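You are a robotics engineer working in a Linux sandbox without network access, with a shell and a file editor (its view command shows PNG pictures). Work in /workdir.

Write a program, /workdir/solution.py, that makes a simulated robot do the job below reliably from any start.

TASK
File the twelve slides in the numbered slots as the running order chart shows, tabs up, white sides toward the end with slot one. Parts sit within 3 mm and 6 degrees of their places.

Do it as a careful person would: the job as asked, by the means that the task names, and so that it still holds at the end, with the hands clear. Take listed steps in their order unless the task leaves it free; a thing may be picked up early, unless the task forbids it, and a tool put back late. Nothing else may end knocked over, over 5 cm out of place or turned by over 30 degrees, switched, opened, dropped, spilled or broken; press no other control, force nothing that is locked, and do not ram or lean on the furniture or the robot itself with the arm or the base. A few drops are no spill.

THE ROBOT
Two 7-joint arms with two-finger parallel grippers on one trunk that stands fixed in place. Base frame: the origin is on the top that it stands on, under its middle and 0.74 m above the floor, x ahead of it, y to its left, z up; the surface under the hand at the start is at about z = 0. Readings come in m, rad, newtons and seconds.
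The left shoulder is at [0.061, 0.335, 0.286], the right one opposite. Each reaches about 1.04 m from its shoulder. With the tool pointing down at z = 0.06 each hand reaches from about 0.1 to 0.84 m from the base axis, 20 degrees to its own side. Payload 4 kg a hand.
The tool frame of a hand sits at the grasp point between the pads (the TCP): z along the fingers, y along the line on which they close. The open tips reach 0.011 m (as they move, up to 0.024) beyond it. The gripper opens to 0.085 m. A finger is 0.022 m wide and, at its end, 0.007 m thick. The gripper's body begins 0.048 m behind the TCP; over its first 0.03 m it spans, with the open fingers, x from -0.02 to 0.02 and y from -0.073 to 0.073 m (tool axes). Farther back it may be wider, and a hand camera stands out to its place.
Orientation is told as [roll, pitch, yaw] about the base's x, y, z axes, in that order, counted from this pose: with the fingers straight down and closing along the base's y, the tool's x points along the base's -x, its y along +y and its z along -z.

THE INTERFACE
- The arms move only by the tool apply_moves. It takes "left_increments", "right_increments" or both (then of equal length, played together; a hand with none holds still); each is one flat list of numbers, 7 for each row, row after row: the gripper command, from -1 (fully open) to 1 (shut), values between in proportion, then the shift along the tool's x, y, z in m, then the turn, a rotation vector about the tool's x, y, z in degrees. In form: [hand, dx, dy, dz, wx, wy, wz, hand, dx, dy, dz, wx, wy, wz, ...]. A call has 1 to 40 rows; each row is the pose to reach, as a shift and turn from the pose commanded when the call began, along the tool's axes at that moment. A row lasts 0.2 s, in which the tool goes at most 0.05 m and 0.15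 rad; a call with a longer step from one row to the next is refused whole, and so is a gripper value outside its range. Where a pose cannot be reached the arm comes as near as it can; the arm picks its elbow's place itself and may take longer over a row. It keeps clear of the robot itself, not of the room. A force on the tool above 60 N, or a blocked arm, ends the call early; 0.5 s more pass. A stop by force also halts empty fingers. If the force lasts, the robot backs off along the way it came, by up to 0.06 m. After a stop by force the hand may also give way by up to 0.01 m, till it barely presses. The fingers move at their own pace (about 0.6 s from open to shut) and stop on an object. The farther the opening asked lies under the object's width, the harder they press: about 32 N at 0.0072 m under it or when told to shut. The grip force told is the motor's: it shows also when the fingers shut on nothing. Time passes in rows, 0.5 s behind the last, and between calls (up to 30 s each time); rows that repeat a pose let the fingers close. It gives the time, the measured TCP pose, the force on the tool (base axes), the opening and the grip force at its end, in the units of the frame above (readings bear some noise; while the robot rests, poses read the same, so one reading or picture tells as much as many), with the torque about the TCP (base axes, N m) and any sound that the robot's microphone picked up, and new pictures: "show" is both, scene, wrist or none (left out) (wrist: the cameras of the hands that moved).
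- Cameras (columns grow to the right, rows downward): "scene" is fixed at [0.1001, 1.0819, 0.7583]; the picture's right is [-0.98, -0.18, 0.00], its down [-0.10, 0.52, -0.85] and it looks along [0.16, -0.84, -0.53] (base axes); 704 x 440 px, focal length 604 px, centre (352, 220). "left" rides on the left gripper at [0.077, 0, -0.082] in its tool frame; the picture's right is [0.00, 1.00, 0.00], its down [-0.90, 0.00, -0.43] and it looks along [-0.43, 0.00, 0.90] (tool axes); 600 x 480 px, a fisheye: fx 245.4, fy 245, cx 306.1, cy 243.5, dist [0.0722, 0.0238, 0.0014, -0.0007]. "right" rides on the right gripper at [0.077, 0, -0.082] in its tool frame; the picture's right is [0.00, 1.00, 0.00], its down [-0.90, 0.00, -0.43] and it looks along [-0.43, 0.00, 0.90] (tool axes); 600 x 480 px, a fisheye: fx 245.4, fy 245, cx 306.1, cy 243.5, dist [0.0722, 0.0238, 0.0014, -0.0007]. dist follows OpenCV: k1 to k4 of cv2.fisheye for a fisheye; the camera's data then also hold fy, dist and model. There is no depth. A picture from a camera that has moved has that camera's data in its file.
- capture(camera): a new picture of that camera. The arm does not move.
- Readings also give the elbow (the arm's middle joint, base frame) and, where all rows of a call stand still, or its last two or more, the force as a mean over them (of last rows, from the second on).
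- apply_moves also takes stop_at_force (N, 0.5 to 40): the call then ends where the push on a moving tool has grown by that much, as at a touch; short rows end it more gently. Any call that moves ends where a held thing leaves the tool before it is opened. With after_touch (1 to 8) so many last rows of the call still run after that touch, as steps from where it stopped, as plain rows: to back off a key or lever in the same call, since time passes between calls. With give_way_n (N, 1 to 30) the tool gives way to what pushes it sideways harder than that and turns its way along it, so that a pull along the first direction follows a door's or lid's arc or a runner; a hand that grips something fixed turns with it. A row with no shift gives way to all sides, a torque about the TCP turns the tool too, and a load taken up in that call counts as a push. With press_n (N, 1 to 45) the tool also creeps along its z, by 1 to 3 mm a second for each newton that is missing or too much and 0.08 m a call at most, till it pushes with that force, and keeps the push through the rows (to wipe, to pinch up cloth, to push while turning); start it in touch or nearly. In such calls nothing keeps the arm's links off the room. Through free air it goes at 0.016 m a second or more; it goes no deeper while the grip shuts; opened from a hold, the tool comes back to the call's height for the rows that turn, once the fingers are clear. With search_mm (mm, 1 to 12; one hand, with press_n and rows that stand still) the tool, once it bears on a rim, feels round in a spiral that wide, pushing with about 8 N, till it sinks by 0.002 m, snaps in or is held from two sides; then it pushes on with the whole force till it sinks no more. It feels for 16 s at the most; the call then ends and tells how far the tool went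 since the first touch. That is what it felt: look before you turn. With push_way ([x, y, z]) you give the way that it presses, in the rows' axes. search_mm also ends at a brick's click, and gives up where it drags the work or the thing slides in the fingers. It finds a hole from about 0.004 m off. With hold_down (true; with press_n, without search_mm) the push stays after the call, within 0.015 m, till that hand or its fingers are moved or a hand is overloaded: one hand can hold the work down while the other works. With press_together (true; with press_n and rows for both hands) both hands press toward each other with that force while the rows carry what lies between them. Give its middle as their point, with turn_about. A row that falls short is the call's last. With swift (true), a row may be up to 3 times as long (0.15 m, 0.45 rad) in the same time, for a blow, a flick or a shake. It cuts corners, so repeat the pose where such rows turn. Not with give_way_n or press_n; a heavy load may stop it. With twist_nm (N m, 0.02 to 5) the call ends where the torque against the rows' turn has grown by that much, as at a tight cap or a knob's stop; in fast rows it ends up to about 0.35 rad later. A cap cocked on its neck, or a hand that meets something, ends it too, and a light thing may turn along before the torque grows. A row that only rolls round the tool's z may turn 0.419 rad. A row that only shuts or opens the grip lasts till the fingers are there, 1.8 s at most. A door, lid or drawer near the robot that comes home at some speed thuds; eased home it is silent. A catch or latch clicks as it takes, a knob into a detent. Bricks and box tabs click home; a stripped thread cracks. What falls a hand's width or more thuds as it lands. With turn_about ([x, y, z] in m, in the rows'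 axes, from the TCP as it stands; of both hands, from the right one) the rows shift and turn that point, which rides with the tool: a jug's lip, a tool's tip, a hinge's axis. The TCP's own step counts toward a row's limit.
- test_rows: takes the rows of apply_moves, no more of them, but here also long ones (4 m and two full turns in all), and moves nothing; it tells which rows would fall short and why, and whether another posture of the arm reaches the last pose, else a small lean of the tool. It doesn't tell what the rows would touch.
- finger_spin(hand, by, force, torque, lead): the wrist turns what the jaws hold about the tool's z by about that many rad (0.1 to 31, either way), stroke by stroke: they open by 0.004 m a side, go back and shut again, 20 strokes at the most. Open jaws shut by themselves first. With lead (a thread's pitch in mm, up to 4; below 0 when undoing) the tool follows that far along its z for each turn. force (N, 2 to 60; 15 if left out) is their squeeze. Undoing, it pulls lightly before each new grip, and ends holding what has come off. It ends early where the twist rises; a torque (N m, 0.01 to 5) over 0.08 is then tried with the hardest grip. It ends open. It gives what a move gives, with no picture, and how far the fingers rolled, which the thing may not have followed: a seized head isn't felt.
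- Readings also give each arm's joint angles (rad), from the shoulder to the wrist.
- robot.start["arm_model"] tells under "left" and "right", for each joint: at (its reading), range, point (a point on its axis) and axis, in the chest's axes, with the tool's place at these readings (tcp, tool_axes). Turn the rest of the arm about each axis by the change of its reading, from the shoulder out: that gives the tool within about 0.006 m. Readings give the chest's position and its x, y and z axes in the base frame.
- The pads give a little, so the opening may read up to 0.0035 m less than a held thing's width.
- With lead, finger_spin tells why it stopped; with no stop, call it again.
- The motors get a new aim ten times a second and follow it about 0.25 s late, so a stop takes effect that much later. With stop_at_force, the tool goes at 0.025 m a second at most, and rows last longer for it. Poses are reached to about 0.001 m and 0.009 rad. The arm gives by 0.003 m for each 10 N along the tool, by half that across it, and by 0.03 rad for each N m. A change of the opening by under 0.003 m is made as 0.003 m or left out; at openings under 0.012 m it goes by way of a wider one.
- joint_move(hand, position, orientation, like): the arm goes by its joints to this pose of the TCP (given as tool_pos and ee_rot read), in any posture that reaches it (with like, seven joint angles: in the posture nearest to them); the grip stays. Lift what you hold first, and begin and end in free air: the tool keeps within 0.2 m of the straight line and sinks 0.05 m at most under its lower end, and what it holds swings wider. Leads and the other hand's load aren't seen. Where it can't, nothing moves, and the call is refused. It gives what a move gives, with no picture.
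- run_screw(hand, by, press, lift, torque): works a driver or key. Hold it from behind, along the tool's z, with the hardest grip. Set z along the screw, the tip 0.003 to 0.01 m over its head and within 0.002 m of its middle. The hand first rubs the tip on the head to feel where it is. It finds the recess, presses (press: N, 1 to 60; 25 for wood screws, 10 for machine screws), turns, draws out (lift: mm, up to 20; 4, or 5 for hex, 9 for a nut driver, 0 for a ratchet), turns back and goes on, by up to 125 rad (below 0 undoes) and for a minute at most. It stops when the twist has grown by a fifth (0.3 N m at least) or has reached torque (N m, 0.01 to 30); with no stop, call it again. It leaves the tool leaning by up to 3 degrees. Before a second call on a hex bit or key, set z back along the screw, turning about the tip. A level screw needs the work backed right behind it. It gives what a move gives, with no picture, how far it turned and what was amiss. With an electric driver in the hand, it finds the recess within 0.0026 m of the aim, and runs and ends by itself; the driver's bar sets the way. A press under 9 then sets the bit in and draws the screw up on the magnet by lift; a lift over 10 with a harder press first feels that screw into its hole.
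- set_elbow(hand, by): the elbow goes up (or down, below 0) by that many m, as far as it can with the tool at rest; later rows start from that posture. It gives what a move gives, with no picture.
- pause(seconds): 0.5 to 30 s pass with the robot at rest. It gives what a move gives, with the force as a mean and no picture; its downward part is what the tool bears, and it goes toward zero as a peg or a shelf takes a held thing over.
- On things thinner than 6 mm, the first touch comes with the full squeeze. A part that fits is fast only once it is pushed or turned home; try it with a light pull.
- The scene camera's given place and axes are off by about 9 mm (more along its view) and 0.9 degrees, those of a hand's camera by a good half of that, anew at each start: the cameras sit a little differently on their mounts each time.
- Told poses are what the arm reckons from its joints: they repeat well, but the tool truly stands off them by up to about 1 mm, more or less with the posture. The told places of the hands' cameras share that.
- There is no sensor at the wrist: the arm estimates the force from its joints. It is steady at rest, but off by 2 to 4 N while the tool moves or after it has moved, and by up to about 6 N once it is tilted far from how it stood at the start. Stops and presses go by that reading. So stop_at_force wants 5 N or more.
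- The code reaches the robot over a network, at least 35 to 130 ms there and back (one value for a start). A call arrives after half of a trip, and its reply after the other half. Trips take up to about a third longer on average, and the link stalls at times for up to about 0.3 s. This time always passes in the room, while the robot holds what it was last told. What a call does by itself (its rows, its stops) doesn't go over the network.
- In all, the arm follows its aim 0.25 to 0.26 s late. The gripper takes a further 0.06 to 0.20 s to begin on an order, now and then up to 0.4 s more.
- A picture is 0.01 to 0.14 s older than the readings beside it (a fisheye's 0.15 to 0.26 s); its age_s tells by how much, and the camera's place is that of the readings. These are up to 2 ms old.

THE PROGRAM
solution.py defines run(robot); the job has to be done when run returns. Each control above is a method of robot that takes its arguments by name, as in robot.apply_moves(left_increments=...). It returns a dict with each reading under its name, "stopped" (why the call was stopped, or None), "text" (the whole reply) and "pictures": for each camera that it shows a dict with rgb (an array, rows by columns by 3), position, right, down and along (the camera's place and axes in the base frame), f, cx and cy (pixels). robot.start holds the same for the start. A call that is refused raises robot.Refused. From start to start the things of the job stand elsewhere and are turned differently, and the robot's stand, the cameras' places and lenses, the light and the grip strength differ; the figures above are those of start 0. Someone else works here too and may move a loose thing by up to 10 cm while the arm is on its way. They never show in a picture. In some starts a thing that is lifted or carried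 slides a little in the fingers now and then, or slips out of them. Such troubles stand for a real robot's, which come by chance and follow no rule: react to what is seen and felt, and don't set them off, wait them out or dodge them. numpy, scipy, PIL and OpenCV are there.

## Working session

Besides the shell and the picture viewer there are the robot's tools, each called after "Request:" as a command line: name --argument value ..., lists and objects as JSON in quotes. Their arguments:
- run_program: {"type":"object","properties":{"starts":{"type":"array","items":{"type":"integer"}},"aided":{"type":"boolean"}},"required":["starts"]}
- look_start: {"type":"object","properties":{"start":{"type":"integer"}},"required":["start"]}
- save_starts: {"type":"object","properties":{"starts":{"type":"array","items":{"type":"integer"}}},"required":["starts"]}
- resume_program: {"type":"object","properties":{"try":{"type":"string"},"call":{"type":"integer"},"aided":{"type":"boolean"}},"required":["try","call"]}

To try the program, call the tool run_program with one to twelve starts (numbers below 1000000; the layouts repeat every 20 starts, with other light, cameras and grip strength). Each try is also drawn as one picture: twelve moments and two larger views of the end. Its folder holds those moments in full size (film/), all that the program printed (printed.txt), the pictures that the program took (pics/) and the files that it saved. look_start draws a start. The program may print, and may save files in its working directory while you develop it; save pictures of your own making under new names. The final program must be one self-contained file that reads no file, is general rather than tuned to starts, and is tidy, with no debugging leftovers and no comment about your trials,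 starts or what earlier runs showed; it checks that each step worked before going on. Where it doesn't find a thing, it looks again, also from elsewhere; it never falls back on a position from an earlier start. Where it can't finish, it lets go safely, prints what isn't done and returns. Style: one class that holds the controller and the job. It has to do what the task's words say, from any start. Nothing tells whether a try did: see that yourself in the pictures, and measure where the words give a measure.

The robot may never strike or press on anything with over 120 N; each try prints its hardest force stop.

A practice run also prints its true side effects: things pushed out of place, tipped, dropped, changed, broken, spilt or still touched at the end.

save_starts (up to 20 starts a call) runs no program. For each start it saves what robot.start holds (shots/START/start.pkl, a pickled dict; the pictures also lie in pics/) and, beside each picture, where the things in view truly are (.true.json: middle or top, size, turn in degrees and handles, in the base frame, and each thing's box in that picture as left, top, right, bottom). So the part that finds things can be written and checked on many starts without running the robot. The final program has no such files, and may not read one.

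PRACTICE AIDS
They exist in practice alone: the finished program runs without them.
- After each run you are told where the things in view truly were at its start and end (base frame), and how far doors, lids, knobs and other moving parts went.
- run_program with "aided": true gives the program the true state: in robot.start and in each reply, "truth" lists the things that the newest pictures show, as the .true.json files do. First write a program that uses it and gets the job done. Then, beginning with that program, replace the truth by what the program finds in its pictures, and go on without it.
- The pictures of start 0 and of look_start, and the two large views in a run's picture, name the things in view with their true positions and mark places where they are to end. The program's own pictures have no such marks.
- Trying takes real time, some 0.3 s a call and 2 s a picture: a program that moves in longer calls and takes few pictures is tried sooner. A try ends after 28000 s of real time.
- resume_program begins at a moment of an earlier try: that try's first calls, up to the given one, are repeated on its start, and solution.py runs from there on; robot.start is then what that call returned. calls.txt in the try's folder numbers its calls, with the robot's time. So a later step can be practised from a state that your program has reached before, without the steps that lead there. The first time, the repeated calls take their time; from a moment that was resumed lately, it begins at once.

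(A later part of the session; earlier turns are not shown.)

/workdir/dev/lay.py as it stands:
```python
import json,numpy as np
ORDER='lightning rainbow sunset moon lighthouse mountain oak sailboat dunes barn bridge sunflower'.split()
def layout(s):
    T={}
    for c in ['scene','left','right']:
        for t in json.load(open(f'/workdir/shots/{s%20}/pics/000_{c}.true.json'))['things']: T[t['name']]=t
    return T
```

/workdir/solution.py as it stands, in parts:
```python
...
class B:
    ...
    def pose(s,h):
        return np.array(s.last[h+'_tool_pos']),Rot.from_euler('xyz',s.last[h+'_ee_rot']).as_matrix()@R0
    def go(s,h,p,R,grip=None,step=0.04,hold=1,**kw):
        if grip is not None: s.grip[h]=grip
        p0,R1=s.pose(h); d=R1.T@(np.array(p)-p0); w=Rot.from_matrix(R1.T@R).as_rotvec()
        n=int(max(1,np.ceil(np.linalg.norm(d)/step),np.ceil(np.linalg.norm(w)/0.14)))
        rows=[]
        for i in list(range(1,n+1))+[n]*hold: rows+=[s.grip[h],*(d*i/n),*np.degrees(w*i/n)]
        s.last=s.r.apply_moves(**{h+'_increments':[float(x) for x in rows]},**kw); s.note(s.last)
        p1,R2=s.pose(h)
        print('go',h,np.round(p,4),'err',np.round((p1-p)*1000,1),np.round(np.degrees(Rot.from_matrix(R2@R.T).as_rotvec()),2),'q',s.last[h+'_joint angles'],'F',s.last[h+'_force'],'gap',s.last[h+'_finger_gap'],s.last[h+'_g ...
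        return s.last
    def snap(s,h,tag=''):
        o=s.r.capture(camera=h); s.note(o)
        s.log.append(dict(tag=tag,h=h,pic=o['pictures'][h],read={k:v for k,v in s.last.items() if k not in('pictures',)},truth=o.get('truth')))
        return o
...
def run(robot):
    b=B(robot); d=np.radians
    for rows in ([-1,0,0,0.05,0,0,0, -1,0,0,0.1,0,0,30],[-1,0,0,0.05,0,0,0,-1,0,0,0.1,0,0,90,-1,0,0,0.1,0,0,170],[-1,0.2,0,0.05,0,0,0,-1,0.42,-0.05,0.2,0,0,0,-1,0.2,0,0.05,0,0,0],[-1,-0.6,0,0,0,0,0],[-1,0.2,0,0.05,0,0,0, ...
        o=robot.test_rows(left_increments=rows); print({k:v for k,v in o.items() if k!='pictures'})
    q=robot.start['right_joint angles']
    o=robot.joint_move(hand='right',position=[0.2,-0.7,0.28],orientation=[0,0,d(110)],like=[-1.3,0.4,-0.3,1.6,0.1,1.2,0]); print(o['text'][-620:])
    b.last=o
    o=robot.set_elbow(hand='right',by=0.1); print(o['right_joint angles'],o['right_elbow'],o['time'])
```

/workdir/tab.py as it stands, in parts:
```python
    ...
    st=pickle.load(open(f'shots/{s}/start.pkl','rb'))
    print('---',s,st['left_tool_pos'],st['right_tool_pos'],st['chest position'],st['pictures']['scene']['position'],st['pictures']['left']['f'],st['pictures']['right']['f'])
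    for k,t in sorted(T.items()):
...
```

```bash
cd /workdir/dev; cat > p1_geo.py <<'E'
"""File twelve slides in the numbered slots in the order that the chart shows.

The hand cameras find the racks, the file and the chart by fitting edge models, and
calibrate their own mounts on the racks. Each slide is taken by its side edges, near one
border of the pads, so that the fingers stay clear of the slide filed before it.

Frames: a slide's white side faces its -x and its tab is at +z. The file's x runs from slot
one to the last slot, a rack's from its low step to its high step, and the chart's away
from the reader. All three have their origin on the table.
"""
from itertools import product
from types import SimpleNamespace as Record

import cv2
import numpy as np
from scipy.optimize import linear_sum_assignment
from scipy.spatial.transform import Rotation

X, Y, Z = np.eye(3)
inv = np.linalg.inv
norm = np.linalg.norm
rad = np.radians


# ---------------------------------------------------------------- geometry

def shift(x=0.0, y=0.0, z=0.0):
    pose = np.eye(4)
    pose[:3, 3] = x, y, z
    return pose


def turn(axis, angle):
    return nudge(np.r_[0.0, 0.0, 0.0, axis * angle])


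def nudge(step):
    """The pose given by a shift and a rotation vector."""
    pose = shift(*step[:3])
    pose[:3, :3] = cv2.Rodrigues(np.array(step[3:], float))[0]
    return pose


def step_between(start, end):
    """The shift and rotation vector from start to end, in the axes of start."""
    change = inv(start) @ end
    return np.r_[change[:3, 3], Rotation.from_matrix(change[:3, :3]).as_rotvec()]


def apply(pose, points):
    return np.asarray(points) @ pose[:3, :3].T + pose[:3, 3]


def wrap(angle):
    return (angle + np.pi) % (2 * np.pi) - np.pi


def heading(pose):
    return np.arctan2(pose[1, 0], pose[0, 0])


def on_table(pose):
    return shift(pose[0, 3], pose[1, 3]) @ turn(Z, heading(pose))


def grid(xs, ys, zs):
    return np.array(list(product(*map(np.atleast_1d, (xs, ys, zs)))), float)


def box(low, high):
    """A box as its pose and half sizes."""
    low, high = np.array(low), np.array(high)
    return shift(*(low + high) / 2), abs(high - low) / 2


def carried(pose, boxes):
    return [(pose @ centre, half) for centre, half in boxes]


def hidden(eye, points, boxes):
    """Which of the points lie behind one of the boxes."""
    result = np.zeros(len(points), bool)
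    for pose, half in boxes:
        start = (eye - pose[:3, 3]) @ pose[:3, :3]
        ray = (points - eye) @ pose[:3, :3] + 1e-12
        a, b = (-half - start) / ray, (half - start) / ray
        enter, leave = np.minimum(a, b).max(1), np.maximum(a, b).min(1)
        result |= (enter < leave) & (enter < 0.997) & (enter > 0)
    return result


def clearance(points, radii, boxes):
    """The least distance between the given spheres and the boxes."""
    gaps = [norm(np.maximum(abs((points - pose[:3, 3]) @ pose[:3, :3]) - half, 0), axis=-1) - radii
            for pose, half in boxes]
    return np.min(gaps)


def minimise(residuals, slack, scale):
    """Robust Gauss-Newton fit of parameters that are expected within slack of zero."""
    x = np.zeros(len(slack))
    for _ in range(4):
        r = residuals(x * slack)
        jacobian = np.array([residuals((x + 1e-3 * d) * slack) - r for d in np.eye(len(x))]).T / 1e-3
        weighted = jacobian.T / (1 + (r / scale) ** 2) / PIXEL_NOISE ** 2
        x -= np.linalg.solve(weighted @ jacobian + np.eye(len(x)), weighted @ r + x)
    return x * slack


# ---------------------------------------------------------------- the hand

HANDS = ("left", "right")
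POINT_DOWN = turn(Y, np.pi)
FULL_OPENING = 0.085
PAD_WIDTH = 0.022
TIP = 0.021                     # how far the fingertips reach past the TCP around a slide
APPROACH_OPENING = 0.063
RELEASE_OPENING = 0.060
HOLD_OPENING = 0.040
TOUCH_FORCE = 6.0
TRAVEL_HEIGHT = 0.17
WRIST_RANGE = (0.255, 0.722)    # the distances from the shoulder that the wrist can keep
MAX_SWIVEL = rad(160)           # the tool's turn from the middle of the last joint's range
PIXEL_NOISE = 0.6

# Spheres (x, y, z, radius) in the tool frame: knuckles, palm, cameras and wrist.
HAND_SPHERES = np.array([
    [0, 0.042, -0.035, 0.018], [0, -0.042, -0.035, 0.018],
    [0, 0.050, -0.070, 0.022], [0, -0.050, -0.070, 0.022],
    [0, 0, -0.090, 0.042], [0, 0, -0.150, 0.045], [0.083, 0, -0.092, 0.022],
    [0.060, 0.025, -0.160, 0.030], [0.060, -0.025, -0.160, 0.030],
    [0, 0, -0.220, 0.048], [0, 0, -0.310, 0.060]])
FINGER_SPHERES = np.array([[0, 0.036, 0.008, 0.014], [0, -0.036, 0.008, 0.014]])
SLIDE_SPHERES = np.c_[grid(0, [-0.02, 0, 0.02], [-0.02, 0.02]), np.full(6, 0.007)]

# The camera mast between the two arms, in the base frame.
MAST = [box([-0.09, -0.042, 0], [0.045, 0.042, 0.07]), box([-0.10, -0.028, 0.06], [0.07, 0.028, 0.115]),
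        (shift(0.035, 0, 0.095) @ turn(Y, rad(-38)) @ shift(z=0.3), np.array([0.02, 0.02, 0.3]))]


def gripper_boxes(opening):
    """What the gripper hides from its camera, in the tool frame."""
    boxes = [box([-0.04, -0.05, -0.115], [0.04, 0.05, -0.045])]
    for side in (-1, 1):
        inner = side * opening / 2
        boxes.append(box([-0.013, inner - side * 0.0015, -0.03], [0.013, inner + side * 0.012, 0.024]))
        boxes.append(box([-0.022, inner - side * 0.008, -0.07], [0.022, inner + side * 0.040, -0.02]))
    return boxes


# ---------------------------------------------------------------- the things

# What an edge looks like: the colour weights by which its inside exceeds its outside.
BRIGHTER = np.array([0.3, 0.4, 0.3])
WHITER = np.array([0.0, 0.3, 0.7])
BLUER = np.array([-1.0, 0.0, 1.0])
DIFFERENT = np.zeros(3)
WHITE, SLATE = 0, 1             # the cues of the coarse search


def edge(a, b, inward, look, count, group, slopes=(-9, 9)):
    """Points on an edge, one to a row.

    The edge counts only where the line of sight leans to its inward side by a slope in
    the given range: the wall under an edge changes its looks. A fit has to match every group.
    """
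    a, b = np.array(a, float), np.array(b, float)
    points = a + np.linspace(0.06, 0.94, count)[:, None] * (b - a)
    rest = np.r_[(b - a) / norm(b - a), inward, look, slopes, group]
    return np.c_[points, np.tile(rest, (count, 1))]


def edge_table(rows):
    table = np.vstack(rows)
    return Record(point=table[:, :3], along=table[:, 3:6], inward=table[:, 6:9], look=table[:, 9:12],
                  slopes=table[:, 12:14], group=table[:, 14])


def marks(points, cue, weight):
    """Places where the coarse search expects a cue, or with a negative weight its absence."""
    return [(*point, cue, weight / len(points)) for point in points]


def ring(x0, x1, y0, y1, heights):
    return np.vstack([grid([x0, x1], np.linspace(y0, y1, 6)[1:-1], heights),
                      grid(np.linspace(x0, x1, 6)[1:-1], [y0, y1], heights)])


SLIDE_HALF = 0.025
SLIDE_FACE = 0.0015
SLIDE_BOX = box([-0.003, -0.0265, -0.025], [0.003, 0.0265, 0.0265])
RIM = 0.038
PITCH = 0.009
CHART_LEAN = rad(35)


def file_model():
    end, side, inner_end, ledge = 0.0797, 0.0301, 0.0721, 0.0348
    label_end, label_in, label_out = 0.07785, -0.0306, -0.0507
    rows = [edge([-label_end, label_out, ledge], [label_end, label_out, ledge], Y, BRIGHTER, 40, 0),
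            edge([-label_end, label_in, ledge], [label_end, label_in, ledge], -Y, BRIGHTER, 30, 0, (-0.08, 9)),
            edge([-end, -side, RIM], [end, -side, RIM], Y, -BRIGHTER, 30, 0, (0.2, 9)),
            edge([-end, side, RIM], [end, side, RIM], -Y, BLUER, 40, 1, (0, 9)),
            edge([-end, side, RIM], [end, side, RIM], -Y, WHITER, 40, 1, (-9, -0.12))]
    for s in (-1, 1):
        rows += [edge([s * label_end, label_out, ledge], [s * label_end, label_in - 0.002, ledge],
                      -s * X, BRIGHTER, 10, 2),
                 edge([s * end, -side, RIM], [s * end, side, RIM], -s * X, BLUER, 18, 2, (0, 9)),
                 edge([s * end, -side, RIM], [s * end, side, RIM], -s * X, WHITER, 12, 2, (-9, -0.12)),
                 edge([s * inner_end, -0.019, RIM], [s * inner_end, 0.019, RIM], s * X, WHITER, 12, 2, (-9, -0.12))]
    along = np.linspace(-0.07, 0.07, 8)
    return Record(
        name="file", edges=edge_table(rows), size=0.1, top=RIM, depth=0.032,
        marks=marks(grid(along, [-0.045, -0.036], RIM), WHITE, 1.0)
        + marks(grid(along, [-0.012, 0, 0.012, 0.027], RIM), SLATE, 1.0)
        + marks(grid(along, [-0.012, 0.012], RIM), WHITE, -0.5)
        + marks(ring(-0.092, 0.092, -0.064, 0.042, [0, RIM]), WHITE, -1.0)
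        + marks(ring(-0.092, 0.092, -0.064, 0.042, [0, RIM]), SLATE, -1.0),
        solids=[box([-0.0795, -0.03, 0], [0.0795, 0.03, RIM - 0.0003])],
        bulk=[box([-0.08, -0.052, 0], [0.08, 0.03, 0.056])],
        slots=[shift((k - 7.5) * PITCH, 0, 0.031) for k in range(16)])


def rack_model():
    end, side, low, high = 0.12, 0.04995, 0.016, 0.04
    rows = [edge([0, -end, high], [0, end, high], X, WHITER, 30, 3, (-9, -0.2))]
    for slopes in ((0, 9), (-9, -0.2)):
        rows += [edge([-side, -end, low], [-side, end, low], X, WHITER, 40, 0, slopes),
                 edge([side, -end, high], [side, end, high], -X, WHITER, 40, 0, slopes)]
        for s in (-1, 1):
            rows += [edge([-side, s * end, low], [-0.005, s * end, low], -s * Y, WHITER, 12, 1, slopes),
                     edge([0, s * end, high], [side, s * end, high], -s * Y, WHITER, 12, 2, slopes)]
    along = np.linspace(-0.11, 0.11, 9)
    return Record(
        name="rack", edges=edge_table(rows), size=0.13, top=high, depth=0.01,
        marks=marks(grid([-0.043, -0.018], along, low), WHITE, 1.0)
        + marks(grid([0.008, 0.02, 0.043], along, high), WHITE, 1.0)
        + marks(ring(-0.062, 0.062, -0.132, 0.132, [0, high]), WHITE, -2.0),
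        solids=[box([0.0005, -0.1195, 0], [0.0495, 0.1195, high - 0.0005]),
                box([-0.0495, -0.1195, 0], [0.0005, 0.1195, low - 0.0005])],
        bulk=[box([-0.05, -0.12, 0], [0, 0.12, 0.056]), box([0, -0.12, 0], [0.05, 0.12, 0.08])],
        slots=[shift(x, y, z) for x, z in ((-0.032, 0.031), (0.032, 0.055)) for y in (-0.082, 0, 0.082)])


# The chart's board, with z up its slope, and the middles of its pictures in reading order.
BOARD = turn(Y, CHART_LEAN)
CELLS = [np.array([0, 0.1373 - 0.1027 * column, 0.224 - 0.083 * row]) for row in range(3) for column in range(4)]


def chart_model():
    def line(a, b, inward, look, count, group):
        return edge(apply(BOARD, a), apply(BOARD, b), apply(BOARD, inward), look, count, group)

    rows = [line([0, -0.21, 0.003], [0, 0.21, 0.003], Z, WHITER, 30, 0)]
    rows += [line([0, s * 0.21, 0], [0, s * 0.21, 0.3], -s * Y, WHITER, 20, 0) for s in (-1, 1)]
    for cell in CELLS:
        rows += [line(cell + [0, s * 0.0315, -0.02], cell + [0, s * 0.0315, 0.02], -s * Y, -BRIGHTER, 4, 1)
                 for s in (-1, 1)]
        rows += [line(cell + [0, -0.03, z], cell + [0, 0.03, z], inward, -BRIGHTER, 4, 2)
                 for z, inward in ((-0.021, Z), (0.0425, -Z))]
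    across = np.linspace(-0.19, 0.19, 9)
    paper = np.vstack([grid(0, across, 0.03), grid(0, [-0.197, -0.085, 0.018, 0.12, 0.2], [0.03, 0.113, 0.196])])
    pictures = np.vstack([grid(0, [cell[1] - 0.018, cell[1] + 0.018], cell[2] - 0.008) for cell in CELLS[4:]])
    outside = np.vstack([grid(0, [-0.225, 0.225], [0.03, 0.05, 0.113]), grid(0, across, -0.015)])
    return Record(
        name="chart", edges=edge_table(rows), size=0.22, slots=[],
        marks=marks(apply(BOARD, paper), WHITE, 2.0) + marks(apply(BOARD, pictures), WHITE, -1.0)
        + marks(apply(BOARD, outside), WHITE, -1.0),
        solids=carried(BOARD, [box([0.002, -0.21, 0], [0.006, 0.21, 0.32])]),
        bulk=carried(BOARD, [box([0, -0.21, 0], [0.12, 0.21, 0.325])]))


def slide_model(white):
    """The edges of a slide as seen from above on its white or its dark side."""
    x = -SLIDE_FACE if white else SLIDE_FACE
    ink = -BRIGHTER if white else DIFFERENT
    tab_side, tab_foot, window_side, window_end = 0.0208, 0.0159, 0.0184, 0.0123
    rows = [edge([-x, -0.019, SLIDE_HALF], [-x, 0.019, SLIDE_HALF], x * X / SLIDE_FACE, DIFFERENT, 14, 0),
            edge([x, -0.019, tab_foot], [x, 0.019, tab_foot], Z, ink, 14, 0),
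            edge([x, -0.021, -SLIDE_HALF], [x, 0.021, -SLIDE_HALF], Z, DIFFERENT, 14, 1)]
    for s in (-1, 1):
        rows += [edge([x, s * SLIDE_HALF, -0.022], [x, s * SLIDE_HALF, 0.021], -s * Y, DIFFERENT, 16, 2),
                 edge([x, s * tab_side, tab_foot], [x, s * tab_side, SLIDE_HALF], -s * Y, ink, 5, 2),
                 edge([x, s * window_side, -0.011], [x, s * window_side, 0.011], -s * Y, ink, 10, 2),
                 edge([x, -0.017, s * window_end], [x, 0.017, s * window_end], -s * Z, ink, 12, (1 - s) // 2)]
    return Record(name="slide", edges=edge_table(rows), solids=[], slots=[])


FILE, RACK, CHART = file_model(), rack_model(), chart_model()
SLIDE = {white: slide_model(white) for white in (True, False)}


def grasp_on_slide(white_side, lean):
    """The tool's pose in a slide's frame; a positive lean takes the wrist to the white side.

    The pads overhang the white face only a little, and their tips end above the file's rim.
    """
    depth = min(0.0125, 0.0152 + PAD_WIDTH * np.sin(lean))
    corner = shift(-0.0047 + depth * max(np.tan(lean), 0), 0, SLIDE_HALF - depth)
    return corner @ turn(Y, -lean) @ shift(PAD_WIDTH / 2, 0, TIP) @ turn(Z, 0 if white_side else np.pi) @ POINT_DOWN


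# ---------------------------------------------------------------- pictures

def project(view, points, camera=None):
    """The pixels at which a fisheye view shows the points."""
    camera = view.camera if camera is None else camera
    local = (points - camera[:3, 3]) @ camera[:3, :3]
    radius = np.hypot(local[..., 0], local[..., 1]) + 1e-12
    angle = np.minimum(np.arctan2(radius, local[..., 2]), 1.5)
    bent = angle * np.polyval(np.r_[view.distortion[::-1], 1], angle ** 2)
    return local[..., :2] * (bent / radius)[..., None] * view.focal + view.centre


def sample(image, pixels):
    """The image at the pixels, which may come in an array of any shape."""
    flat = pixels.reshape(-1, 2).astype(np.float32)
    block = np.resize(flat, (len(flat) // 1000 + 1, 1000, 2))
    values = cv2.remap(image, block, None, cv2.INTER_CUBIC, borderMode=cv2.BORDER_REPLICATE)
    return values.reshape(block.size // 2, -1)[:len(flat)].reshape(*pixels.shape[:-1], -1)


def in_sight(view, points, boxes):
    pixels = project(view, points)
    height, width = view.image.shape[:2]
    inside = (pixels > 5).all(1) & (pixels < [width - 6, height - 6]).all(1)
    inside &= norm(pixels - view.centre, axis=1) < 285
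    return inside & ~hidden(view.camera[:3, 3], points, view.boxes + boxes)


def edge_profiles(view, model, pose, boxes, reach):
    """For each edge point in sight, how much the picture looks like that edge along its normal."""
    edges = model.edges
    sight = apply(inv(pose), view.camera[:3, 3]) - edges.point
    slope = np.clip((sight * edges.inward).sum(1) / np.maximum(sight[:, 2], 1e-3), -8, 8)
    keep = (slope > edges.slopes[:, 0]) & (slope < edges.slopes[:, 1])
    keep &= in_sight(view, apply(pose, edges.point), boxes)
    if keep.sum() < 8:
        return None
    points, look = edges.point[keep], edges.look[keep]
    pixels = project(view, apply(pose, points))
    tangents = project(view, apply(pose, points + 1e-3 * edges.along[keep])) - pixels
    tangents /= norm(tangents, axis=1, keepdims=True)
    normals = tangents[:, ::-1] * [1, -1]
    inward = project(view, apply(pose, points + 1e-3 * edges.inward[keep])) - pixels
    normals *= np.sign((inward * normals).sum(1, keepdims=True))
    offsets = np.arange(-reach - 0.5, reach + 0.6, 0.5)
    line = pixels[:, None] + offsets[:, None] * normals[:, None]
    colours = np.mean([sample(view.image, line + t * tangents[:, None]) for t in (-1, 0, 1)], axis=0)
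    change = colours[:, 2:] - colours[:, :-2]
    response = np.where(look.any(1)[:, None], (change * look[:, None]).sum(2), norm(change, axis=2) / 1.6)
    floor = 2.0 + 0.012 * colours[:, 1:-1].mean(2)
    return Record(points=points, pixels=pixels, normals=normals, group=edges.group[keep],
                  offsets=offsets[1:-1], response=response, strength=np.maximum(response, 0) / floor)


def edge_matches(profiles):
    """The nearest strong peak of each profile, to a fraction of a pixel."""
    r, offsets = profiles.response, profiles.offsets
    peak = (r[:, 1:-1] >= r[:, :-2]) & (r[:, 1:-1] >= r[:, 2:]) & (profiles.strength[:, 1:-1] > 1)
    merit = peak * np.sqrt(profiles.strength[:, 1:-1]) * np.exp(-(offsets[1:-1] / offsets[-1]) ** 2)
    found = merit.max(1) > 0
    rows, best = np.flatnonzero(found), merit.argmax(1)[found] + 1
    a, b, c = r[rows, best - 1], r[rows, best], r[rows, best + 1]
    offset = offsets[best] + 0.25 * (a - c) / np.minimum(a - 2 * b + c, -1e-6)
    normals = profiles.normals[found]
    return Record(found=found, offset=offset, points=profiles.points[found], normals=normals,
                  pixels=profiles.pixels[found] + offset[:, None] * normals)


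def misfit(view, matches, pose, camera=None):
    return ((project(view, apply(pose, matches.points), camera) - matches.pixels) * matches.normals).sum(1)


def search_pose(view, model, pose, boxes, spans):
    """The pose within the spans (of shift and turn) at which the most edges show."""
    probe = edge_profiles(view, model, pose, boxes, 1)
    if probe is None:
        return pose
    axes = np.flatnonzero(spans)
    sway = np.array([misfit(view, probe, pose @ nudge(np.eye(6)[k] * spans[k] * 0.01)) * 100 for k in axes])
    counts = np.clip(np.percentile(abs(sway), 85, axis=1) / 1.1, 1, 14 if len(axes) < 4 else 6).astype(int)
    trials = np.array(list(product(*[np.linspace(-1, 1, 2 * n + 1) for n in counts])))
    reach = int(min(abs(sway).sum(0).max(), 45)) + 2
    profiles = edge_profiles(view, model, pose, boxes, reach)
    grain = max(0.5, 0.8 * (np.percentile(abs(sway), 85, axis=1) / counts).max())
    merit = cv2.GaussianBlur(np.tanh(profiles.strength / 3), (0, 1), 2 * grain)
    index = np.clip(np.rint(2 * (trials @ sway + reach)).astype(int), 0, merit.shape[1] - 1)
    scores = merit[np.arange(len(merit)), index].mean(1) * (1 - 0.04 * (trials ** 2).sum(1))
    step = np.zeros(6)
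    step[axes] = trials[scores.argmax()] * np.array(spans)[axes]
    return pose @ nudge(step)


def fit_pose(view, model, pose, boxes, spans, slack):
    """Fit a model to a view. The support is the matched share of its worst group of edges.

    boxes(pose) lists what may hide the edges.
    """
    anchor = pose = search_pose(view, model, pose, boxes(pose), spans)
    for reach in (4, 2.5, 2, 2):
        profiles = edge_profiles(view, model, pose, boxes(pose), reach)
        matches = profiles and edge_matches(profiles)
        if profiles is None or len(matches.points) < 8:
            return Record(pose=pose, support=0.0, share=0.0, matches=None)
        step = minimise(lambda s: misfit(view, matches, anchor @ nudge(s)), np.array(slack), reach / 4)
        pose = anchor @ nudge(step)
    good = matches.found.copy()
    good[good] = abs(misfit(view, matches, pose)) < 0.8
    shares = [good[profiles.group == g].sum() / max((profiles.group == g).sum(), 10) for g in range(3)]
    return Record(pose=pose, support=min(shares), share=good.mean(), matches=matches)


def table_colour(view):
    points = grid(np.linspace(0.1, 0.55, 30), np.linspace(-0.6, 0.6, 70), 0)
    points = points[in_sight(view, points, [])]
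    if len(points) < 50:
        return np.median(view.image.reshape(-1, 3), axis=0)
    return np.median(sample(view.image, project(view, points)), axis=0)


def cue_image(view):
    """How white, and how slate grey, each pixel is next to the wooden table."""
    tone = np.log((np.maximum(view.image, 0) + 8) / (table_colour(view) + 8))
    cool = np.clip((tone[..., 2] - tone[..., 0] - 0.15) / 0.25, 0, 1)
    light = np.clip((tone.min(2) + 0.35) / 0.3, 0, 1)
    return np.dstack([cool * light, cool * (1 - light)]).astype(np.float32)


def coarse_poses(views, model, area, boxes, count):
    """The likeliest poses of a thing on the table within area (x0, x1, y0, y1), best first."""
    cell, border = 0.004, int((model.size + 0.06) / 0.004)
    xs = area[0] + cell * np.arange(-border, (area[1] - area[0]) / cell + border)
    ys = area[2] + cell * np.arange(-border, (area[3] - area[2]) / cell + border)
    plan = np.stack(np.meshgrid(xs, ys, indexing="ij"), -1).reshape(-1, 2)
    cues = [cue_image(view) for view in views]
    maps = {}
    for height in {round(mark[2], 3) for mark in model.marks}:
        points = np.c_[plan, np.full(len(plan), height)]
        total, weight = 0, 1e-3
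        for view, cue in zip(views, cues):
            sight = view.camera[:3, 3] - points
            trust = in_sight(view, points, boxes) * (sight[:, 2] / norm(sight, axis=1)) ** 4
            total, weight = total + trust[:, None] * sample(cue, project(view, points)), weight + trust
        maps[height] = (total / weight[:, None]).reshape(len(xs), len(ys), 2).transpose(2, 0, 1).astype(np.float32)
    yaws = rad(np.arange(-180, 180, 4))
    rows, columns = len(xs) - 2 * border, len(ys) - 2 * border
    scores = np.zeros((len(yaws), rows, columns), np.float32)
    for score, yaw in zip(scores, yaws):
        cos, sin = np.cos(yaw), np.sin(yaw)
        for x, y, z, cue, weight in model.marks:
            i, j = border + round((cos * x - sin * y) / cell), border + round((sin * x + cos * y) / cell)
            score += weight * maps[round(z, 3)][cue, i:i + rows, j:j + columns]
    poses = []
    for _ in range(count):
        k, i, j = np.unravel_index(scores.argmax(), scores.shape)
        poses.append(shift(xs[i + border], ys[j + border]) @ turn(Z, yaws[k]))
        scores[abs(wrap(yaws - yaws[k])) < rad(40), max(i - 12, 0):i + 13, max(j - 12, 0):j + 13] = -9
    return poses
E
cat > p2_ctl.py <<'E'


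LOOSE = dict(spans=(0.014, 0.014, 0.009, 0, 0, 0.06), slack=(0.01, 0.01, 0.006, 0.015, 0.015, 0.05))
CLOSE = dict(spans=(0.007, 0.007, 0, 0, 0, 0.05), slack=(0.01, 0.01, 0.0008, 0.004, 0.004, 0.05))


class SlideFiler:
    """The controller of both arms, and the job."""

    def __init__(self, robot):
        self.robot = robot
        self.reading = robot.start
        self.opening = {hand: FULL_OPENING for hand in HANDS}
        self.mount = {hand: np.eye(4) for hand in HANDS}    # the error of each camera's told place
        self.calibrated = set()
        self.arms = {hand: self.arm_geometry(hand) for hand in HANDS}
        self.body = MAST + [box(arm.shoulder * [1, 1, 0] - [0.05, 0.05, 0], arm.shoulder + [0.05, 0.05, 0.07])
                            for arm in self.arms.values()]
        self.parked = set()
        self.things, self.racks, self.slides = [], [], []
        self.file = self.chart = self.held = None

    def arm_geometry(self, hand):
        model = self.robot.start["arm_model"][hand]
        chest = np.array(self.robot.start["chest position"])
        points = np.array(model["point"]) + chest
        picture = self.robot.start["pictures"][hand]
        return Record(shoulder=np.r_[points[0, :2], points[1, 2]], side=np.sign(points[0, 1]),
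                      hand_length=norm(points[5] - chest - model["tcp"]),
                      first_sense=np.sign(model["axis"][0][2]), last_sense=np.sign(model["axis"][6][2]),
                      posture=np.array(model["at"]), camera=inv(self.tool(hand)) @ self.told_camera(picture))

    # ------------------------------------------------------------ moving

    def tool(self, hand):
        pose = shift(*self.reading[hand + "_tool_pos"])
        pose[:3, :3] = Rotation.from_euler("xyz", self.reading[hand + "_ee_rot"]).as_matrix()
        return pose @ POINT_DOWN

    def rows(self, hand, poses):
        start, grip = self.tool(hand), 1 - 2 * self.opening[hand] / FULL_OPENING
        steps = [step_between(start, pose) for pose in poses]
        return {hand + "_increments": [float(v) for s in steps for v in (grip, *s[:3], *np.degrees(s[3:]))]}

    def play(self, hand, poses, **options):
        """Go through the poses, one to a row; false if the move was stopped."""
        self.parked.discard(hand)
        while poses:
            poses = self.line(self.tool(hand), poses[0], 0.048) + poses[1:]
            self.reading = self.robot.apply_moves(**self.rows(hand, poses[:40]), **options)
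            if self.reading["stopped"]:
                return False
            poses = poses[40:]
        return True

    @staticmethod
    def line(start, end, pace):
        step = step_between(start, end)
        count = int(max(norm(step[:3]) / pace, norm(step[3:]) / 0.145)) + 1
        return [start @ nudge(step * k / count) for k in range(1, count + 1)]

    def at(self, hand, pose, distance=0.005, angle=0.03):
        step = step_between(self.tool(hand), pose)
        return norm(step[:3]) < distance and norm(step[3:]) < angle

    def slide_to(self, hand, pose, pace=0.02):
        return self.play(hand, self.line(self.tool(hand), pose, pace) + [pose])

    def feel_to(self, hand, pose, pace=0.004):
        """Move slowly in a line; false if the hand touched something on the way."""
        return self.play(hand, self.line(self.tool(hand), pose, pace), stop_at_force=TOUCH_FORCE)

    def set_fingers(self, hand, opening):
        self.opening[hand] = opening
        self.play(hand, [self.tool(hand)] * 3)

    def polar(self, hand, pose):
        """A tool pose as the wrist's radius and bearing, the height, the swivel and two leans."""
        arm = self.arms[hand]
        wrist = apply(pose, -arm.hand_length * Z) - arm.shoulder
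        bearing = np.arctan2(wrist[1], wrist[0])
        level = pose @ POINT_DOWN
        pitch, roll = -np.arcsin(level[2, 0]), np.arctan2(level[2, 1], level[2, 2])
        return np.array([norm(wrist[:2]), bearing, pose[2, 3], wrap(heading(level) - bearing - np.pi), pitch, roll])

    def from_polar(self, hand, values):
        radius, bearing, height, swivel, pitch, roll = values
        arm = self.arms[hand]
        pose = turn(Z, swivel + bearing + np.pi) @ turn(Y, pitch) @ turn(X, roll) @ POINT_DOWN
        pose[:3, 3] = arm.shoulder + radius * np.array([np.cos(bearing), np.sin(bearing), 0])
        pose[:3, 3] += arm.hand_length * pose[:3, 2]
        pose[2, 3] = height
        return pose

    def stretch(self, hand, pose):
        arm = self.arms[hand]
        return norm(apply(pose, -arm.hand_length * Z) - arm.shoulder)

    def room(self, hand, poses, spheres):
        """How far the spheres, given in the tool frame, keep from everything known."""
        shoulder = self.arms[hand].shoulder
        boxes = self.body + [box(shoulder - [0.05, 0.05, 0], shoulder + [0.04, 0.05, 0.4]),
                             box([-2, -2, -1], [2, 2, 0])]
        for thing in self.things:
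            boxes = boxes + carried(thing.pose, thing.model.bulk)
        return clearance(np.array([apply(pose, spheres[:, :3]) for pose in poses]), spheres[:, 3], boxes)

    def attainable(self, hand, pose, margin=0.008):
        """Whether the arm can take the pose, with all but the fingers clear of everything."""
        _, bearing, _, swivel, _, _ = self.polar(hand, pose)
        return (WRIST_RANGE[0] < self.stretch(hand, pose) < WRIST_RANGE[1] and abs(swivel) < MAX_SWIVEL
                and abs(bearing) < rad(125) and self.room(hand, [pose], HAND_SPHERES) > margin)

    def route(self, hand, start, end, load=None):
        """Poses that lead up from start, round the arm's base and down to end, or None.

        load is the pose in the tool frame of a slide that the hand carries.
        """
        spheres = [HAND_SPHERES, FINGER_SPHERES]
        if load is not None:
            spheres.append(np.c_[apply(load, SLIDE_SPHERES[:, :3]), SLIDE_SPHERES[:, 3]])
        spheres = np.vstack(spheres)
        for lift, (inward, upward) in product((0, -0.025, 0.05), ((0, 0), (0.06, 0.02), (0, 0.08), (-0.06, 0.04),
                                                                  (0.12, 0.1), (0, 0.2), (0.2, 0.2))):
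            tops = [shift(z=max(TRAVEL_HEIGHT + lift - pose[2, 3], 0)) @ pose for pose in (start, end)]
            a, b = (self.polar(hand, pose) for pose in tops)
            if self.at(hand, start):
                wound = self.arms[hand].last_sense * self.reading[hand + "_joint angles"][6]
                a[3] = wound + wrap(a[3] - wound)
            bulge = np.array([-inward, 0, upward, 0, 0, 0])
            coarse = [self.from_polar(hand, a + (b - a) * u + bulge * np.sin(np.pi * u))
                      for u in np.linspace(0, 1, 17)]
            stretches = [self.stretch(hand, pose) for pose in coarse[1:]]
            if min(stretches) < WRIST_RANGE[0] or max(stretches) > WRIST_RANGE[1] + 0.005:
                continue
            if self.room(hand, coarse[1:], spheres) < min(0.015, self.room(hand, tops, spheres) - 0.003):
                continue
            steps = np.array([step_between(p, q) for p, q in zip(coarse, coarse[1:])])
            count = int(16 * max(norm(steps[:, :3], axis=1).max() / 0.042, norm(steps[:, 3:], axis=1).max() / 0.135)) + 1
            swing = [self.from_polar(hand, a + (b - a) * u + bulge * np.sin(np.pi * u))
                     for u in np.linspace(0, 1, count + 1)[1:]]
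            return self.line(start, tops[0], 0.03) + swing + self.line(tops[1], end, 0.02)
        return None

    def rehearse(self, hand, poses):
        """Whether the arm, from its present posture, would follow all the poses."""
        picks = np.unique(np.linspace(0, len(poses) - 1, 40).round().astype(int))
        try:
            reply = self.robot.test_rows(**self.rows(hand, [poses[k] for k in picks]))
        except self.robot.Refused:
            return False
        return "short" not in reply["text"]

    def travel(self, hand, pose):
        """Take the hand through free air to the pose; true if it got there."""
        load = self.held.pose if self.held and self.held.hand == hand else None
        path = self.route(hand, self.tool(hand), pose, load)
        return path is not None and self.play(hand, path + [pose]) and self.at(hand, pose)

    def park(self, hand):
        """Take a hand out to its own side, and untwist its arm there if need be."""
        if hand in self.parked:
            return
        arm = self.arms[hand]
        bearing = arm.side * rad(65)
        pose = self.from_polar(hand, [0.40, bearing, 0.26, 0, 0, 0])
        arrived = self.travel(hand, pose)
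        joints = self.reading[hand + "_joint angles"]
        if not arrived or joints[1] < 0 or max(abs(joints[2]), abs(joints[4])) > 1.5:
            if self.tool(hand)[2, 3] < 0.25:
                self.slide_to(hand, shift(z=0.26 - self.tool(hand)[2, 3]) @ self.tool(hand))
            like = [arm.first_sense * bearing, 0.3, -0.2, 1.7, 0.05, 1.2, 0.0]
            angles = Rotation.from_matrix((pose @ POINT_DOWN)[:3, :3]).as_euler("xyz")
            try:
                self.reading = self.robot.joint_move(hand=hand, position=pose[:3, 3].tolist(),
                                                     orientation=angles.tolist(), like=like)
            except self.robot.Refused:
                print(f"The {hand} arm could not be parked.")
        self.parked.add(hand)

    def call_up(self, hand):
        """Leave the table to one hand."""
        self.park(HANDS[1 - HANDS.index(hand)])

    # ------------------------------------------------------------ seeing

    @staticmethod
    def told_camera(picture):
        pose = shift(*picture["position"])
        pose[:3, :3] = Rotation.from_matrix(np.array([picture[k] for k in ("right", "down", "along")]).T).as_matrix()
        return pose

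    def look(self, hand, picture=None):
        picture = picture or self.robot.capture(camera=hand)["pictures"][hand]
        tool, told = self.tool(hand), self.told_camera(picture)
        return Record(hand=hand, tool=tool, told=told, camera=told @ self.mount[hand],
                      image=cv2.GaussianBlur(np.asarray(picture["rgb"], np.float32), (0, 0), 0.6),
                      focal=np.array([picture["f"], picture["fy"]]), distortion=np.array(picture["dist"]),
                      centre=np.array([picture["cx"], picture["cy"]]),
                      boxes=carried(tool, gripper_boxes(self.reading[hand + "_finger_gap"])))

    def blockers(self, view, moved=None, pose=None, without=None):
        """The boxes that can hide something in a view, with the thing `moved` put at pose."""
        boxes = list(self.body)
        for thing in self.things + ([moved] if moved and not any(moved is t for t in self.things) else []):
            place = pose if thing is moved else thing.pose
            boxes += carried(place, thing.model.solids)
            for slot, slide in thing.content.items():
                if slide is not without:
                    boxes += carried(place @ thing.model.slots[slot], [SLIDE_BOX])
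        if self.held and self.held.hand == view.hand and self.held.slide is not without:
            boxes += carried(view.tool @ self.held.pose, [SLIDE_BOX])
        return boxes

    def fit(self, view, thing, pose=None, rough=False):
        """Fit a thing to a view near the given pose, or near where it was last seen."""
        ranges = LOOSE if rough or view.hand not in self.calibrated else CLOSE
        return fit_pose(view, thing.model, thing.pose if pose is None else pose,
                        lambda p: self.blockers(view, thing, p), **ranges)

    def find(self, views, thing, area, accept=lambda pose: True):
        """Search the views for a thing; true if it was found, which sets its pose."""
        others = [t for t in self.things if t is not thing]
        boxes = self.body + [b for t in others for b in carried(t.pose, t.model.solids)]
        best = None
        for pose in filter(accept, coarse_poses(views, thing.model, area, boxes, 5)):
            if any(norm(pose[:2, 3] - t.pose[:2, 3]) < 0.07 for t in others):
                continue
            for view in sorted(views, key=lambda v: norm(v.camera[:2, 3] - pose[:2, 3]))[:2]:
                fit = self.fit(view, thing, pose, rough=True)
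                if fit.support > 0.4 and (best is None or fit.support + fit.share > best.support + best.share):
                    best = fit
        if best is None or best.share < 0.6:
            return False
        thing.pose = on_table(best.pose)
        return True

    def viewpoints(self, hand, target, offset, yaw):
        """Tool poses that show the target, best first, with the camera near target + offset."""
        arm = self.arms[hand]
        outward = (target - arm.shoulder) * [1, 1, 0]
        outward /= norm(outward)
        options = product((0, 0.04, 0.08, 0.14), (0, 0.04, -0.04, 0.09, -0.09, -0.18), (0, 25, -25, 50, -50, 90, -90),
                          (10, 25, -5), (0, 15, -15, 30, -30))
        for up, out, spin, pitch, roll in sorted(options, key=lambda o: 12 * o[0] + 14 * abs(o[1]) + abs(o[2]) / 50
                                                 + abs(o[3] - 10) / 40 + abs(o[4]) / 40):
            pose = turn(Z, yaw + rad(spin)) @ turn(Y, rad(pitch)) @ turn(X, rad(roll)) @ POINT_DOWN
            pose[:3, 3] = target + offset + up * Z + out * outward - apply(pose, arm.camera[:3, 3])
            across, down, ahead = apply(inv(pose @ arm.camera), target)
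            if (abs(across) < 0.45 * ahead and -0.5 * ahead < down < 0.02 * ahead and pose[2, 3] > 0.115
                    and abs(self.polar(hand, pose)[3]) < rad(140) and self.stretch(hand, pose) > 0.29
                    and self.attainable(hand, pose, 0.025)
                    and self.room(hand, [pose], FINGER_SPHERES + [0, 0, 0.04 * bool(self.held), 0]) > 0.02):
                yield pose

    def view_of(self, hand, target, offset, yaw):
        """Go and take a picture of the target; None if the hand has no way to see it."""
        for _, pose in zip(range(5), self.viewpoints(hand, np.array(target), np.array(offset), yaw)):
            path = self.route(hand, self.tool(hand), pose, self.held and self.held.pose)
            if path and self.rehearse(hand, path):
                self.play(hand, path + [pose])
                return self.look(hand)
        return None

    def nearest_hands(self, point):
        """The hands, the one first for which the point lies better."""
        return sorted(HANDS, key=lambda hand: abs(norm((point - self.arms[hand].shoulder)[:2]) - 0.36))

    def outward_yaw(self, hand, point):
        """The tool's yaw that has the last joint in the middle of its range over the point."""
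        away = point - self.arms[hand].shoulder
        return np.arctan2(away[1], away[0]) + np.pi

    def relocate(self, thing, hand):
        """Find a thing again that is no longer where it was, looking from more than one side."""
        x, y = thing.pose[:2, 3]
        facing = heading(thing.pose)
        print(f"The {thing.model.name} is not where it was; looking for it.")
        for height, spin, radius in ((0.28, 0, 0.15), (0.36, 1.2, 0.2), (0.36, -1.2, 0.3)):
            target = np.array([x, y, 0.03])
            view = self.view_of(hand, target, height * Z, self.outward_yaw(hand, target) + spin)
            if view and self.find([view], thing, (x - radius, x + radius, y - radius, y + radius),
                                  lambda pose: thing is self.file or abs(wrap(heading(pose) - facing)) < np.pi / 2):
                return True
        return False

    # ------------------------------------------------------------ the survey

    def find_everything(self):
        """Find the chart, the racks and the file from high above the table."""
        views = [self.look(hand, self.robot.start["pictures"][hand]) for hand in HANDS]
        table = (0.0, 0.62, -0.6, 0.6)
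        self.find_chart(views)
        for ahead, aside, spin in ((0.33, 0.22, 180), (0.36, 0.15, 90), (0.25, 0.38, 140)):
            for hand in HANDS:
                side = self.arms[hand].side
                pose = shift(ahead, side * aside, 0.33) @ turn(Z, side * rad(spin)) @ turn(Y, rad(5)) @ POINT_DOWN
                if spin < 180:
                    self.call_up(hand)
                self.slide_to(hand, shift(z=max(0.3 - self.tool(hand)[2, 3], 0)) @ self.tool(hand))
                self.travel(hand, pose)
                views.append(self.look(hand))
            self.find_chart(views)
            while len(self.racks) < 2:
                rack = Record(model=RACK, pose=None, content={slot: Record() for slot in range(6)})
                if not self.find(views[2:], rack, table):
                    break
                self.racks.append(rack)
                self.things.append(rack)
            file = Record(model=FILE, pose=None, content={})
            if self.file is None and self.find(views[2:], file, table):
                self.file = file
                self.things.append(file)
            if len(self.things) == 4:
                return
        raise RuntimeError("the chart, the two racks and the file were not all found")

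    def find_chart(self, views):
        chart = Record(model=CHART, pose=None, content={})
        if self.chart is None and self.find(views, chart, (0.25, 0.75, -0.45, 0.45)):
            self.chart = chart
            self.things.append(chart)

    def study_rack(self, hand, rack):
        """Look at a rack from all round; the views calibrate the camera and show the slides."""
        side = self.arms[hand].side
        for _ in range(3):
            sightings = []
            for spin, offset in ((180, [0.10, 0, 0.19]), (180 + 80 * side, [0, 0.03 * side, 0.28]),
                                 (180 + 100 * side, [-0.10, 0.02 * side, 0.18]),
                                 (180 - 85 * side, [-0.10, -0.03 * side, 0.18]), (180 - 100 * side, [0.03, -0.03 * side, 0.15])):
                view = self.view_of(hand, apply(rack.pose, 0.03 * Z), rack.pose[:3, :3] @ offset,
                                    heading(rack.pose) + rad(spin))
                fit = view and self.fit(view, rack, rough=True)
                if fit and fit.share > 0.6:
                    sightings.append((view, fit))
            if len(sightings) >= 3 and self.calibrate(hand, rack, sightings):
                return [view for view, _ in sightings]
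            if not self.relocate(rack, hand):
                break
        raise RuntimeError(f"the {hand} camera could not be calibrated")

    def calibrate(self, hand, thing, sightings):
        """Solve for the camera's mount and the thing's place; true if all the views agree."""
        def unpack(values):
            pose = thing.pose @ shift(*values[6:8]) @ turn(Z, values[8])
            cameras = [shift(*sway) @ view.told @ nudge(values[:6])
                       for sway, (view, _) in zip(values[9:].reshape(-1, 3), sightings)]
            return pose, cameras

        def residuals(values):
            pose, cameras = unpack(values)
            return np.concatenate([misfit(view, fit.matches, pose, camera)
                                   for camera, (view, fit) in zip(cameras, sightings)])

        slack = np.r_[[0.005] * 3, [0.012] * 3, 0.02, 0.02, 0.1, [0.0004] * 3 * len(sightings)]
        values = minimise(residuals, slack, 1.0)
        if np.median(abs(residuals(values))) > 0.35 or abs(values[9:]).max() > 0.002:
            return False
        thing.pose = unpack(values)[0]
        self.mount[hand] = nudge(values[:6])
        self.calibrated.add(hand)
        for camera, (view, _) in zip(unpack(values)[1], sightings):
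            view.camera = camera
        return True

    def survey(self):
        self.find_everything()
        self.racks.sort(key=lambda rack: -rack.pose[1, 3])
        for hand, rack in zip(HANDS, self.racks):
            self.call_up(hand)
            rack.views = self.study_rack(hand, rack)
            self.chart_views = getattr(self, 'chart_views', []) + [self.view_of(hand, apply(self.chart.pose @ BOARD, 0.15 * Z), self.chart.pose[:3, :3] @ [-0.16, 0, 0.27],
                         heading(self.chart.pose) + self.arms[hand].side * rad(90))]
            self.view_of(hand, apply(self.file.pose, 0.03 * Z), 0.2 * Z, self.outward_yaw(hand, self.file.pose[:3, 3]))

    def run(self):
        self.survey()


def run(robot):
    SlideFiler(robot).run()
E
cat > tail.py <<'E'


# ---- development recorder
import pickle as _pk, time as _tm, traceback as _tb
class _Rec:
    def __init__(s, r):
        s.r = r; s.Refused = r.Refused; s.start = r.start; s.log = [('start', None, s.strip(r.start))]
    def strip(s, o):
        o = dict(o)
        if o.get('pictures'):
            o['pictures'] = {c: {**p, 'rgb': cv2.imencode('.png', np.asarray(p['rgb']))[1]} for c, p in o['pictures'].items()}
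        return o
    def __getattr__(s, n):
        def f(**k):
            try: o = getattr(s.r, n)(**k)
            except s.Refused as e:
                print('   REFUSED', n, str(e)[:200]); s.log.append((n, k, None)); raise
            s.log.append((n, k, s.strip(o)))
            if n == 'test_rows' and 'short' in o['text']: print('   test:', o['text'][:230])
            if n == 'joint_move': print('   joint_move', k['hand'])
            if o.get('stopped'): print('   [%d] stop:' % (len(s.log) - 1), o['stopped'][:110])
            if n == 'apply_moves' and any(w in o['text'] for w in ('sound', 'thud', 'click', 'heard')): print('   SOUND', [l for l in o['text'].split('\n') if any(w in l for w in ('sound', 'thud', 'click', 'heard'))])
            return o
        return f
_fit_pose = fit_pose
def fit_pose(view, model, pose, *a, **k):
    f = _fit_pose(view, model, pose, *a, **k)
    d = step_between(pose, f.pose)
    if _VERB: print('   fit #%s %s sup %.2f sh %.2f n %d d %s %s' % (getattr(view, 'no', '?'), model.name, f.support, f.share, len(f.matches.points) if f.matches else 0, np.round(d[:3] * 1000, 1), np.round(np.degrees(d[3:]), 1)))
    if hasattr(view, 'fits'): view.fits.append((model, f))
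    return f
_VERB = True
class _Dev(SlideFiler):
    views = []
    def look(s, hand, picture=None):
        v = super().look(hand, picture); v.no = len(s.robot.log) - 1; v.fits = []; s.views.append(v)
        if not getattr(s.robot, 'replay', False) and len(s.views) > 40: s.views.pop(0)
        return v
    def calibrate(s, hand, thing, sightings):
        ok = super().calibrate(hand, thing, sightings); d = step_between(np.eye(4), s.mount[hand])
        print('  CAL', hand, ok, len(sightings), np.round(d[:3] * 1000, 1), np.round(np.degrees(d[3:]), 2), np.round(thing.pose[:2, 3], 4), round(np.degrees(heading(thing.pose)) - 90, 1)); return ok
def run(robot):
    r = _Rec(robot); t = _tm.process_time()
    try:
        j = _Dev(r); j.run()
    except Exception: print(_tb.format_exc())
    finally:
        print('  cpu', round(_tm.process_time() - t, 1), 'calls', len(r.log)); _pk.dump(r.log, open('log.pkl', 'wb'))
        if not r.start.get('truth'): print(' ' * 2500)
E
cat > mk.sh <<'E'
#!/bin/bash
cd /workdir/dev; cat p1_geo.py p2_ctl.py > core.py
if [ "$1" = final ]; then cp core.py ../solution.py; else cat core.py tail.py $1 > ../solution.py; fi
cat core.py tail.py > devsol.py; python3 -m py_compile ../solution.py; rm -rf ../__pycache__
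E
chmod +x mk.sh; ./mk.sh
cat > t5.py <<'E'
import devsol as S, pickle, numpy as np, time, sys
from lay import *
from types import SimpleNamespace as R
S._VERB=False
for s in range(20):
    st=pickle.load(open(f'../shots/{s}/start.pkl','rb')); j=S.SlideFiler(R(start=st)); T=layout(s)
    views=[j.look(h,st['pictures'][h]) for h in S.HANDS]; t=time.time()
    j.find_chart(views); c=T.get('running order chart')
    print(s, None if j.chart is None else (np.round(S.apply(j.chart.pose,[.0965,0,0])[:2],3),round(np.degrees(S.heading(j.chart.pose))-90,1)), c and (c['centre'][:2],c['yaw']), round(time.time()-t,1))
E
python3 t5.py
```

```text
0 None ([0.666, 0.092], -94.0) 2.3
1 (array([ 0.622, -0.069]), np.float64(-89.9)) ([0.625, -0.066], -90.0) 2.7
2 (array([0.603, 0.084]), np.float64(-90.2)) ([0.6, 0.084], -90.0) 2.1
3 (array([ 0.657, -0.078]), np.float64(-96.1)) ([0.661, -0.089], -97.0) 2.2
4 (array([0.571, 0.091]), np.float64(-92.4)) ([0.571, 0.091], -92.0) 2.5
5 (array([0.576, 0.071]), np.float64(-78.2)) ([0.584, 0.066], -78.0) 2.7
6 (array([ 0.597, -0.055]), np.float64(-87.7)) ([0.598, -0.053], -87.0) 2.8
7 (array([0.554, 0.004]), np.float64(-71.6)) ([0.558, 0.002], -71.0) 2.6
8 None ([0.564, 0.074], -94.0) 2.1
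9 (array([0.647, 0.01 ]), np.float64(-81.8)) ([0.653, 0.012], -81.0) 2.4
10 (array([ 0.632, -0.115]), np.float64(-79.6)) ([0.631, -0.117], -80.0) 2.8
11 (array([ 0.555, -0.026]), np.float64(-86.1)) ([0.567, -0.037], -87.0) 2.6
12 (array([0.666, 0.041]), np.float64(-91.3)) ([0.671, 0.034], -91.0) 2.8
13 (array([ 0.612, -0.005]), np.float64(-86.4)) ([0.622, -0.014], -87.0) 2.9
14 (array([0.618, 0.116]), np.float64(-87.3)) ([0.617, 0.117], -87.0) 2.7
15 None ([0.504, 0.143], -90.0) 2.6
16 (array([ 0.622, -0.001]), np.float64(-88.8)) None 2.7
17 (array([0.652, 0.007]), np.float64(-98.1)) ([0.657, 0.014], -97.0) 2.8
18 (array([ 0.625, -0.045]), np.float64(-90.4)) ([0.619, -0.05], -90.0) 2.7
19 (array([0.599, 0.139]), np.float64(-93.1)) ([0.591, 0.133], -93.0) 2.5
```

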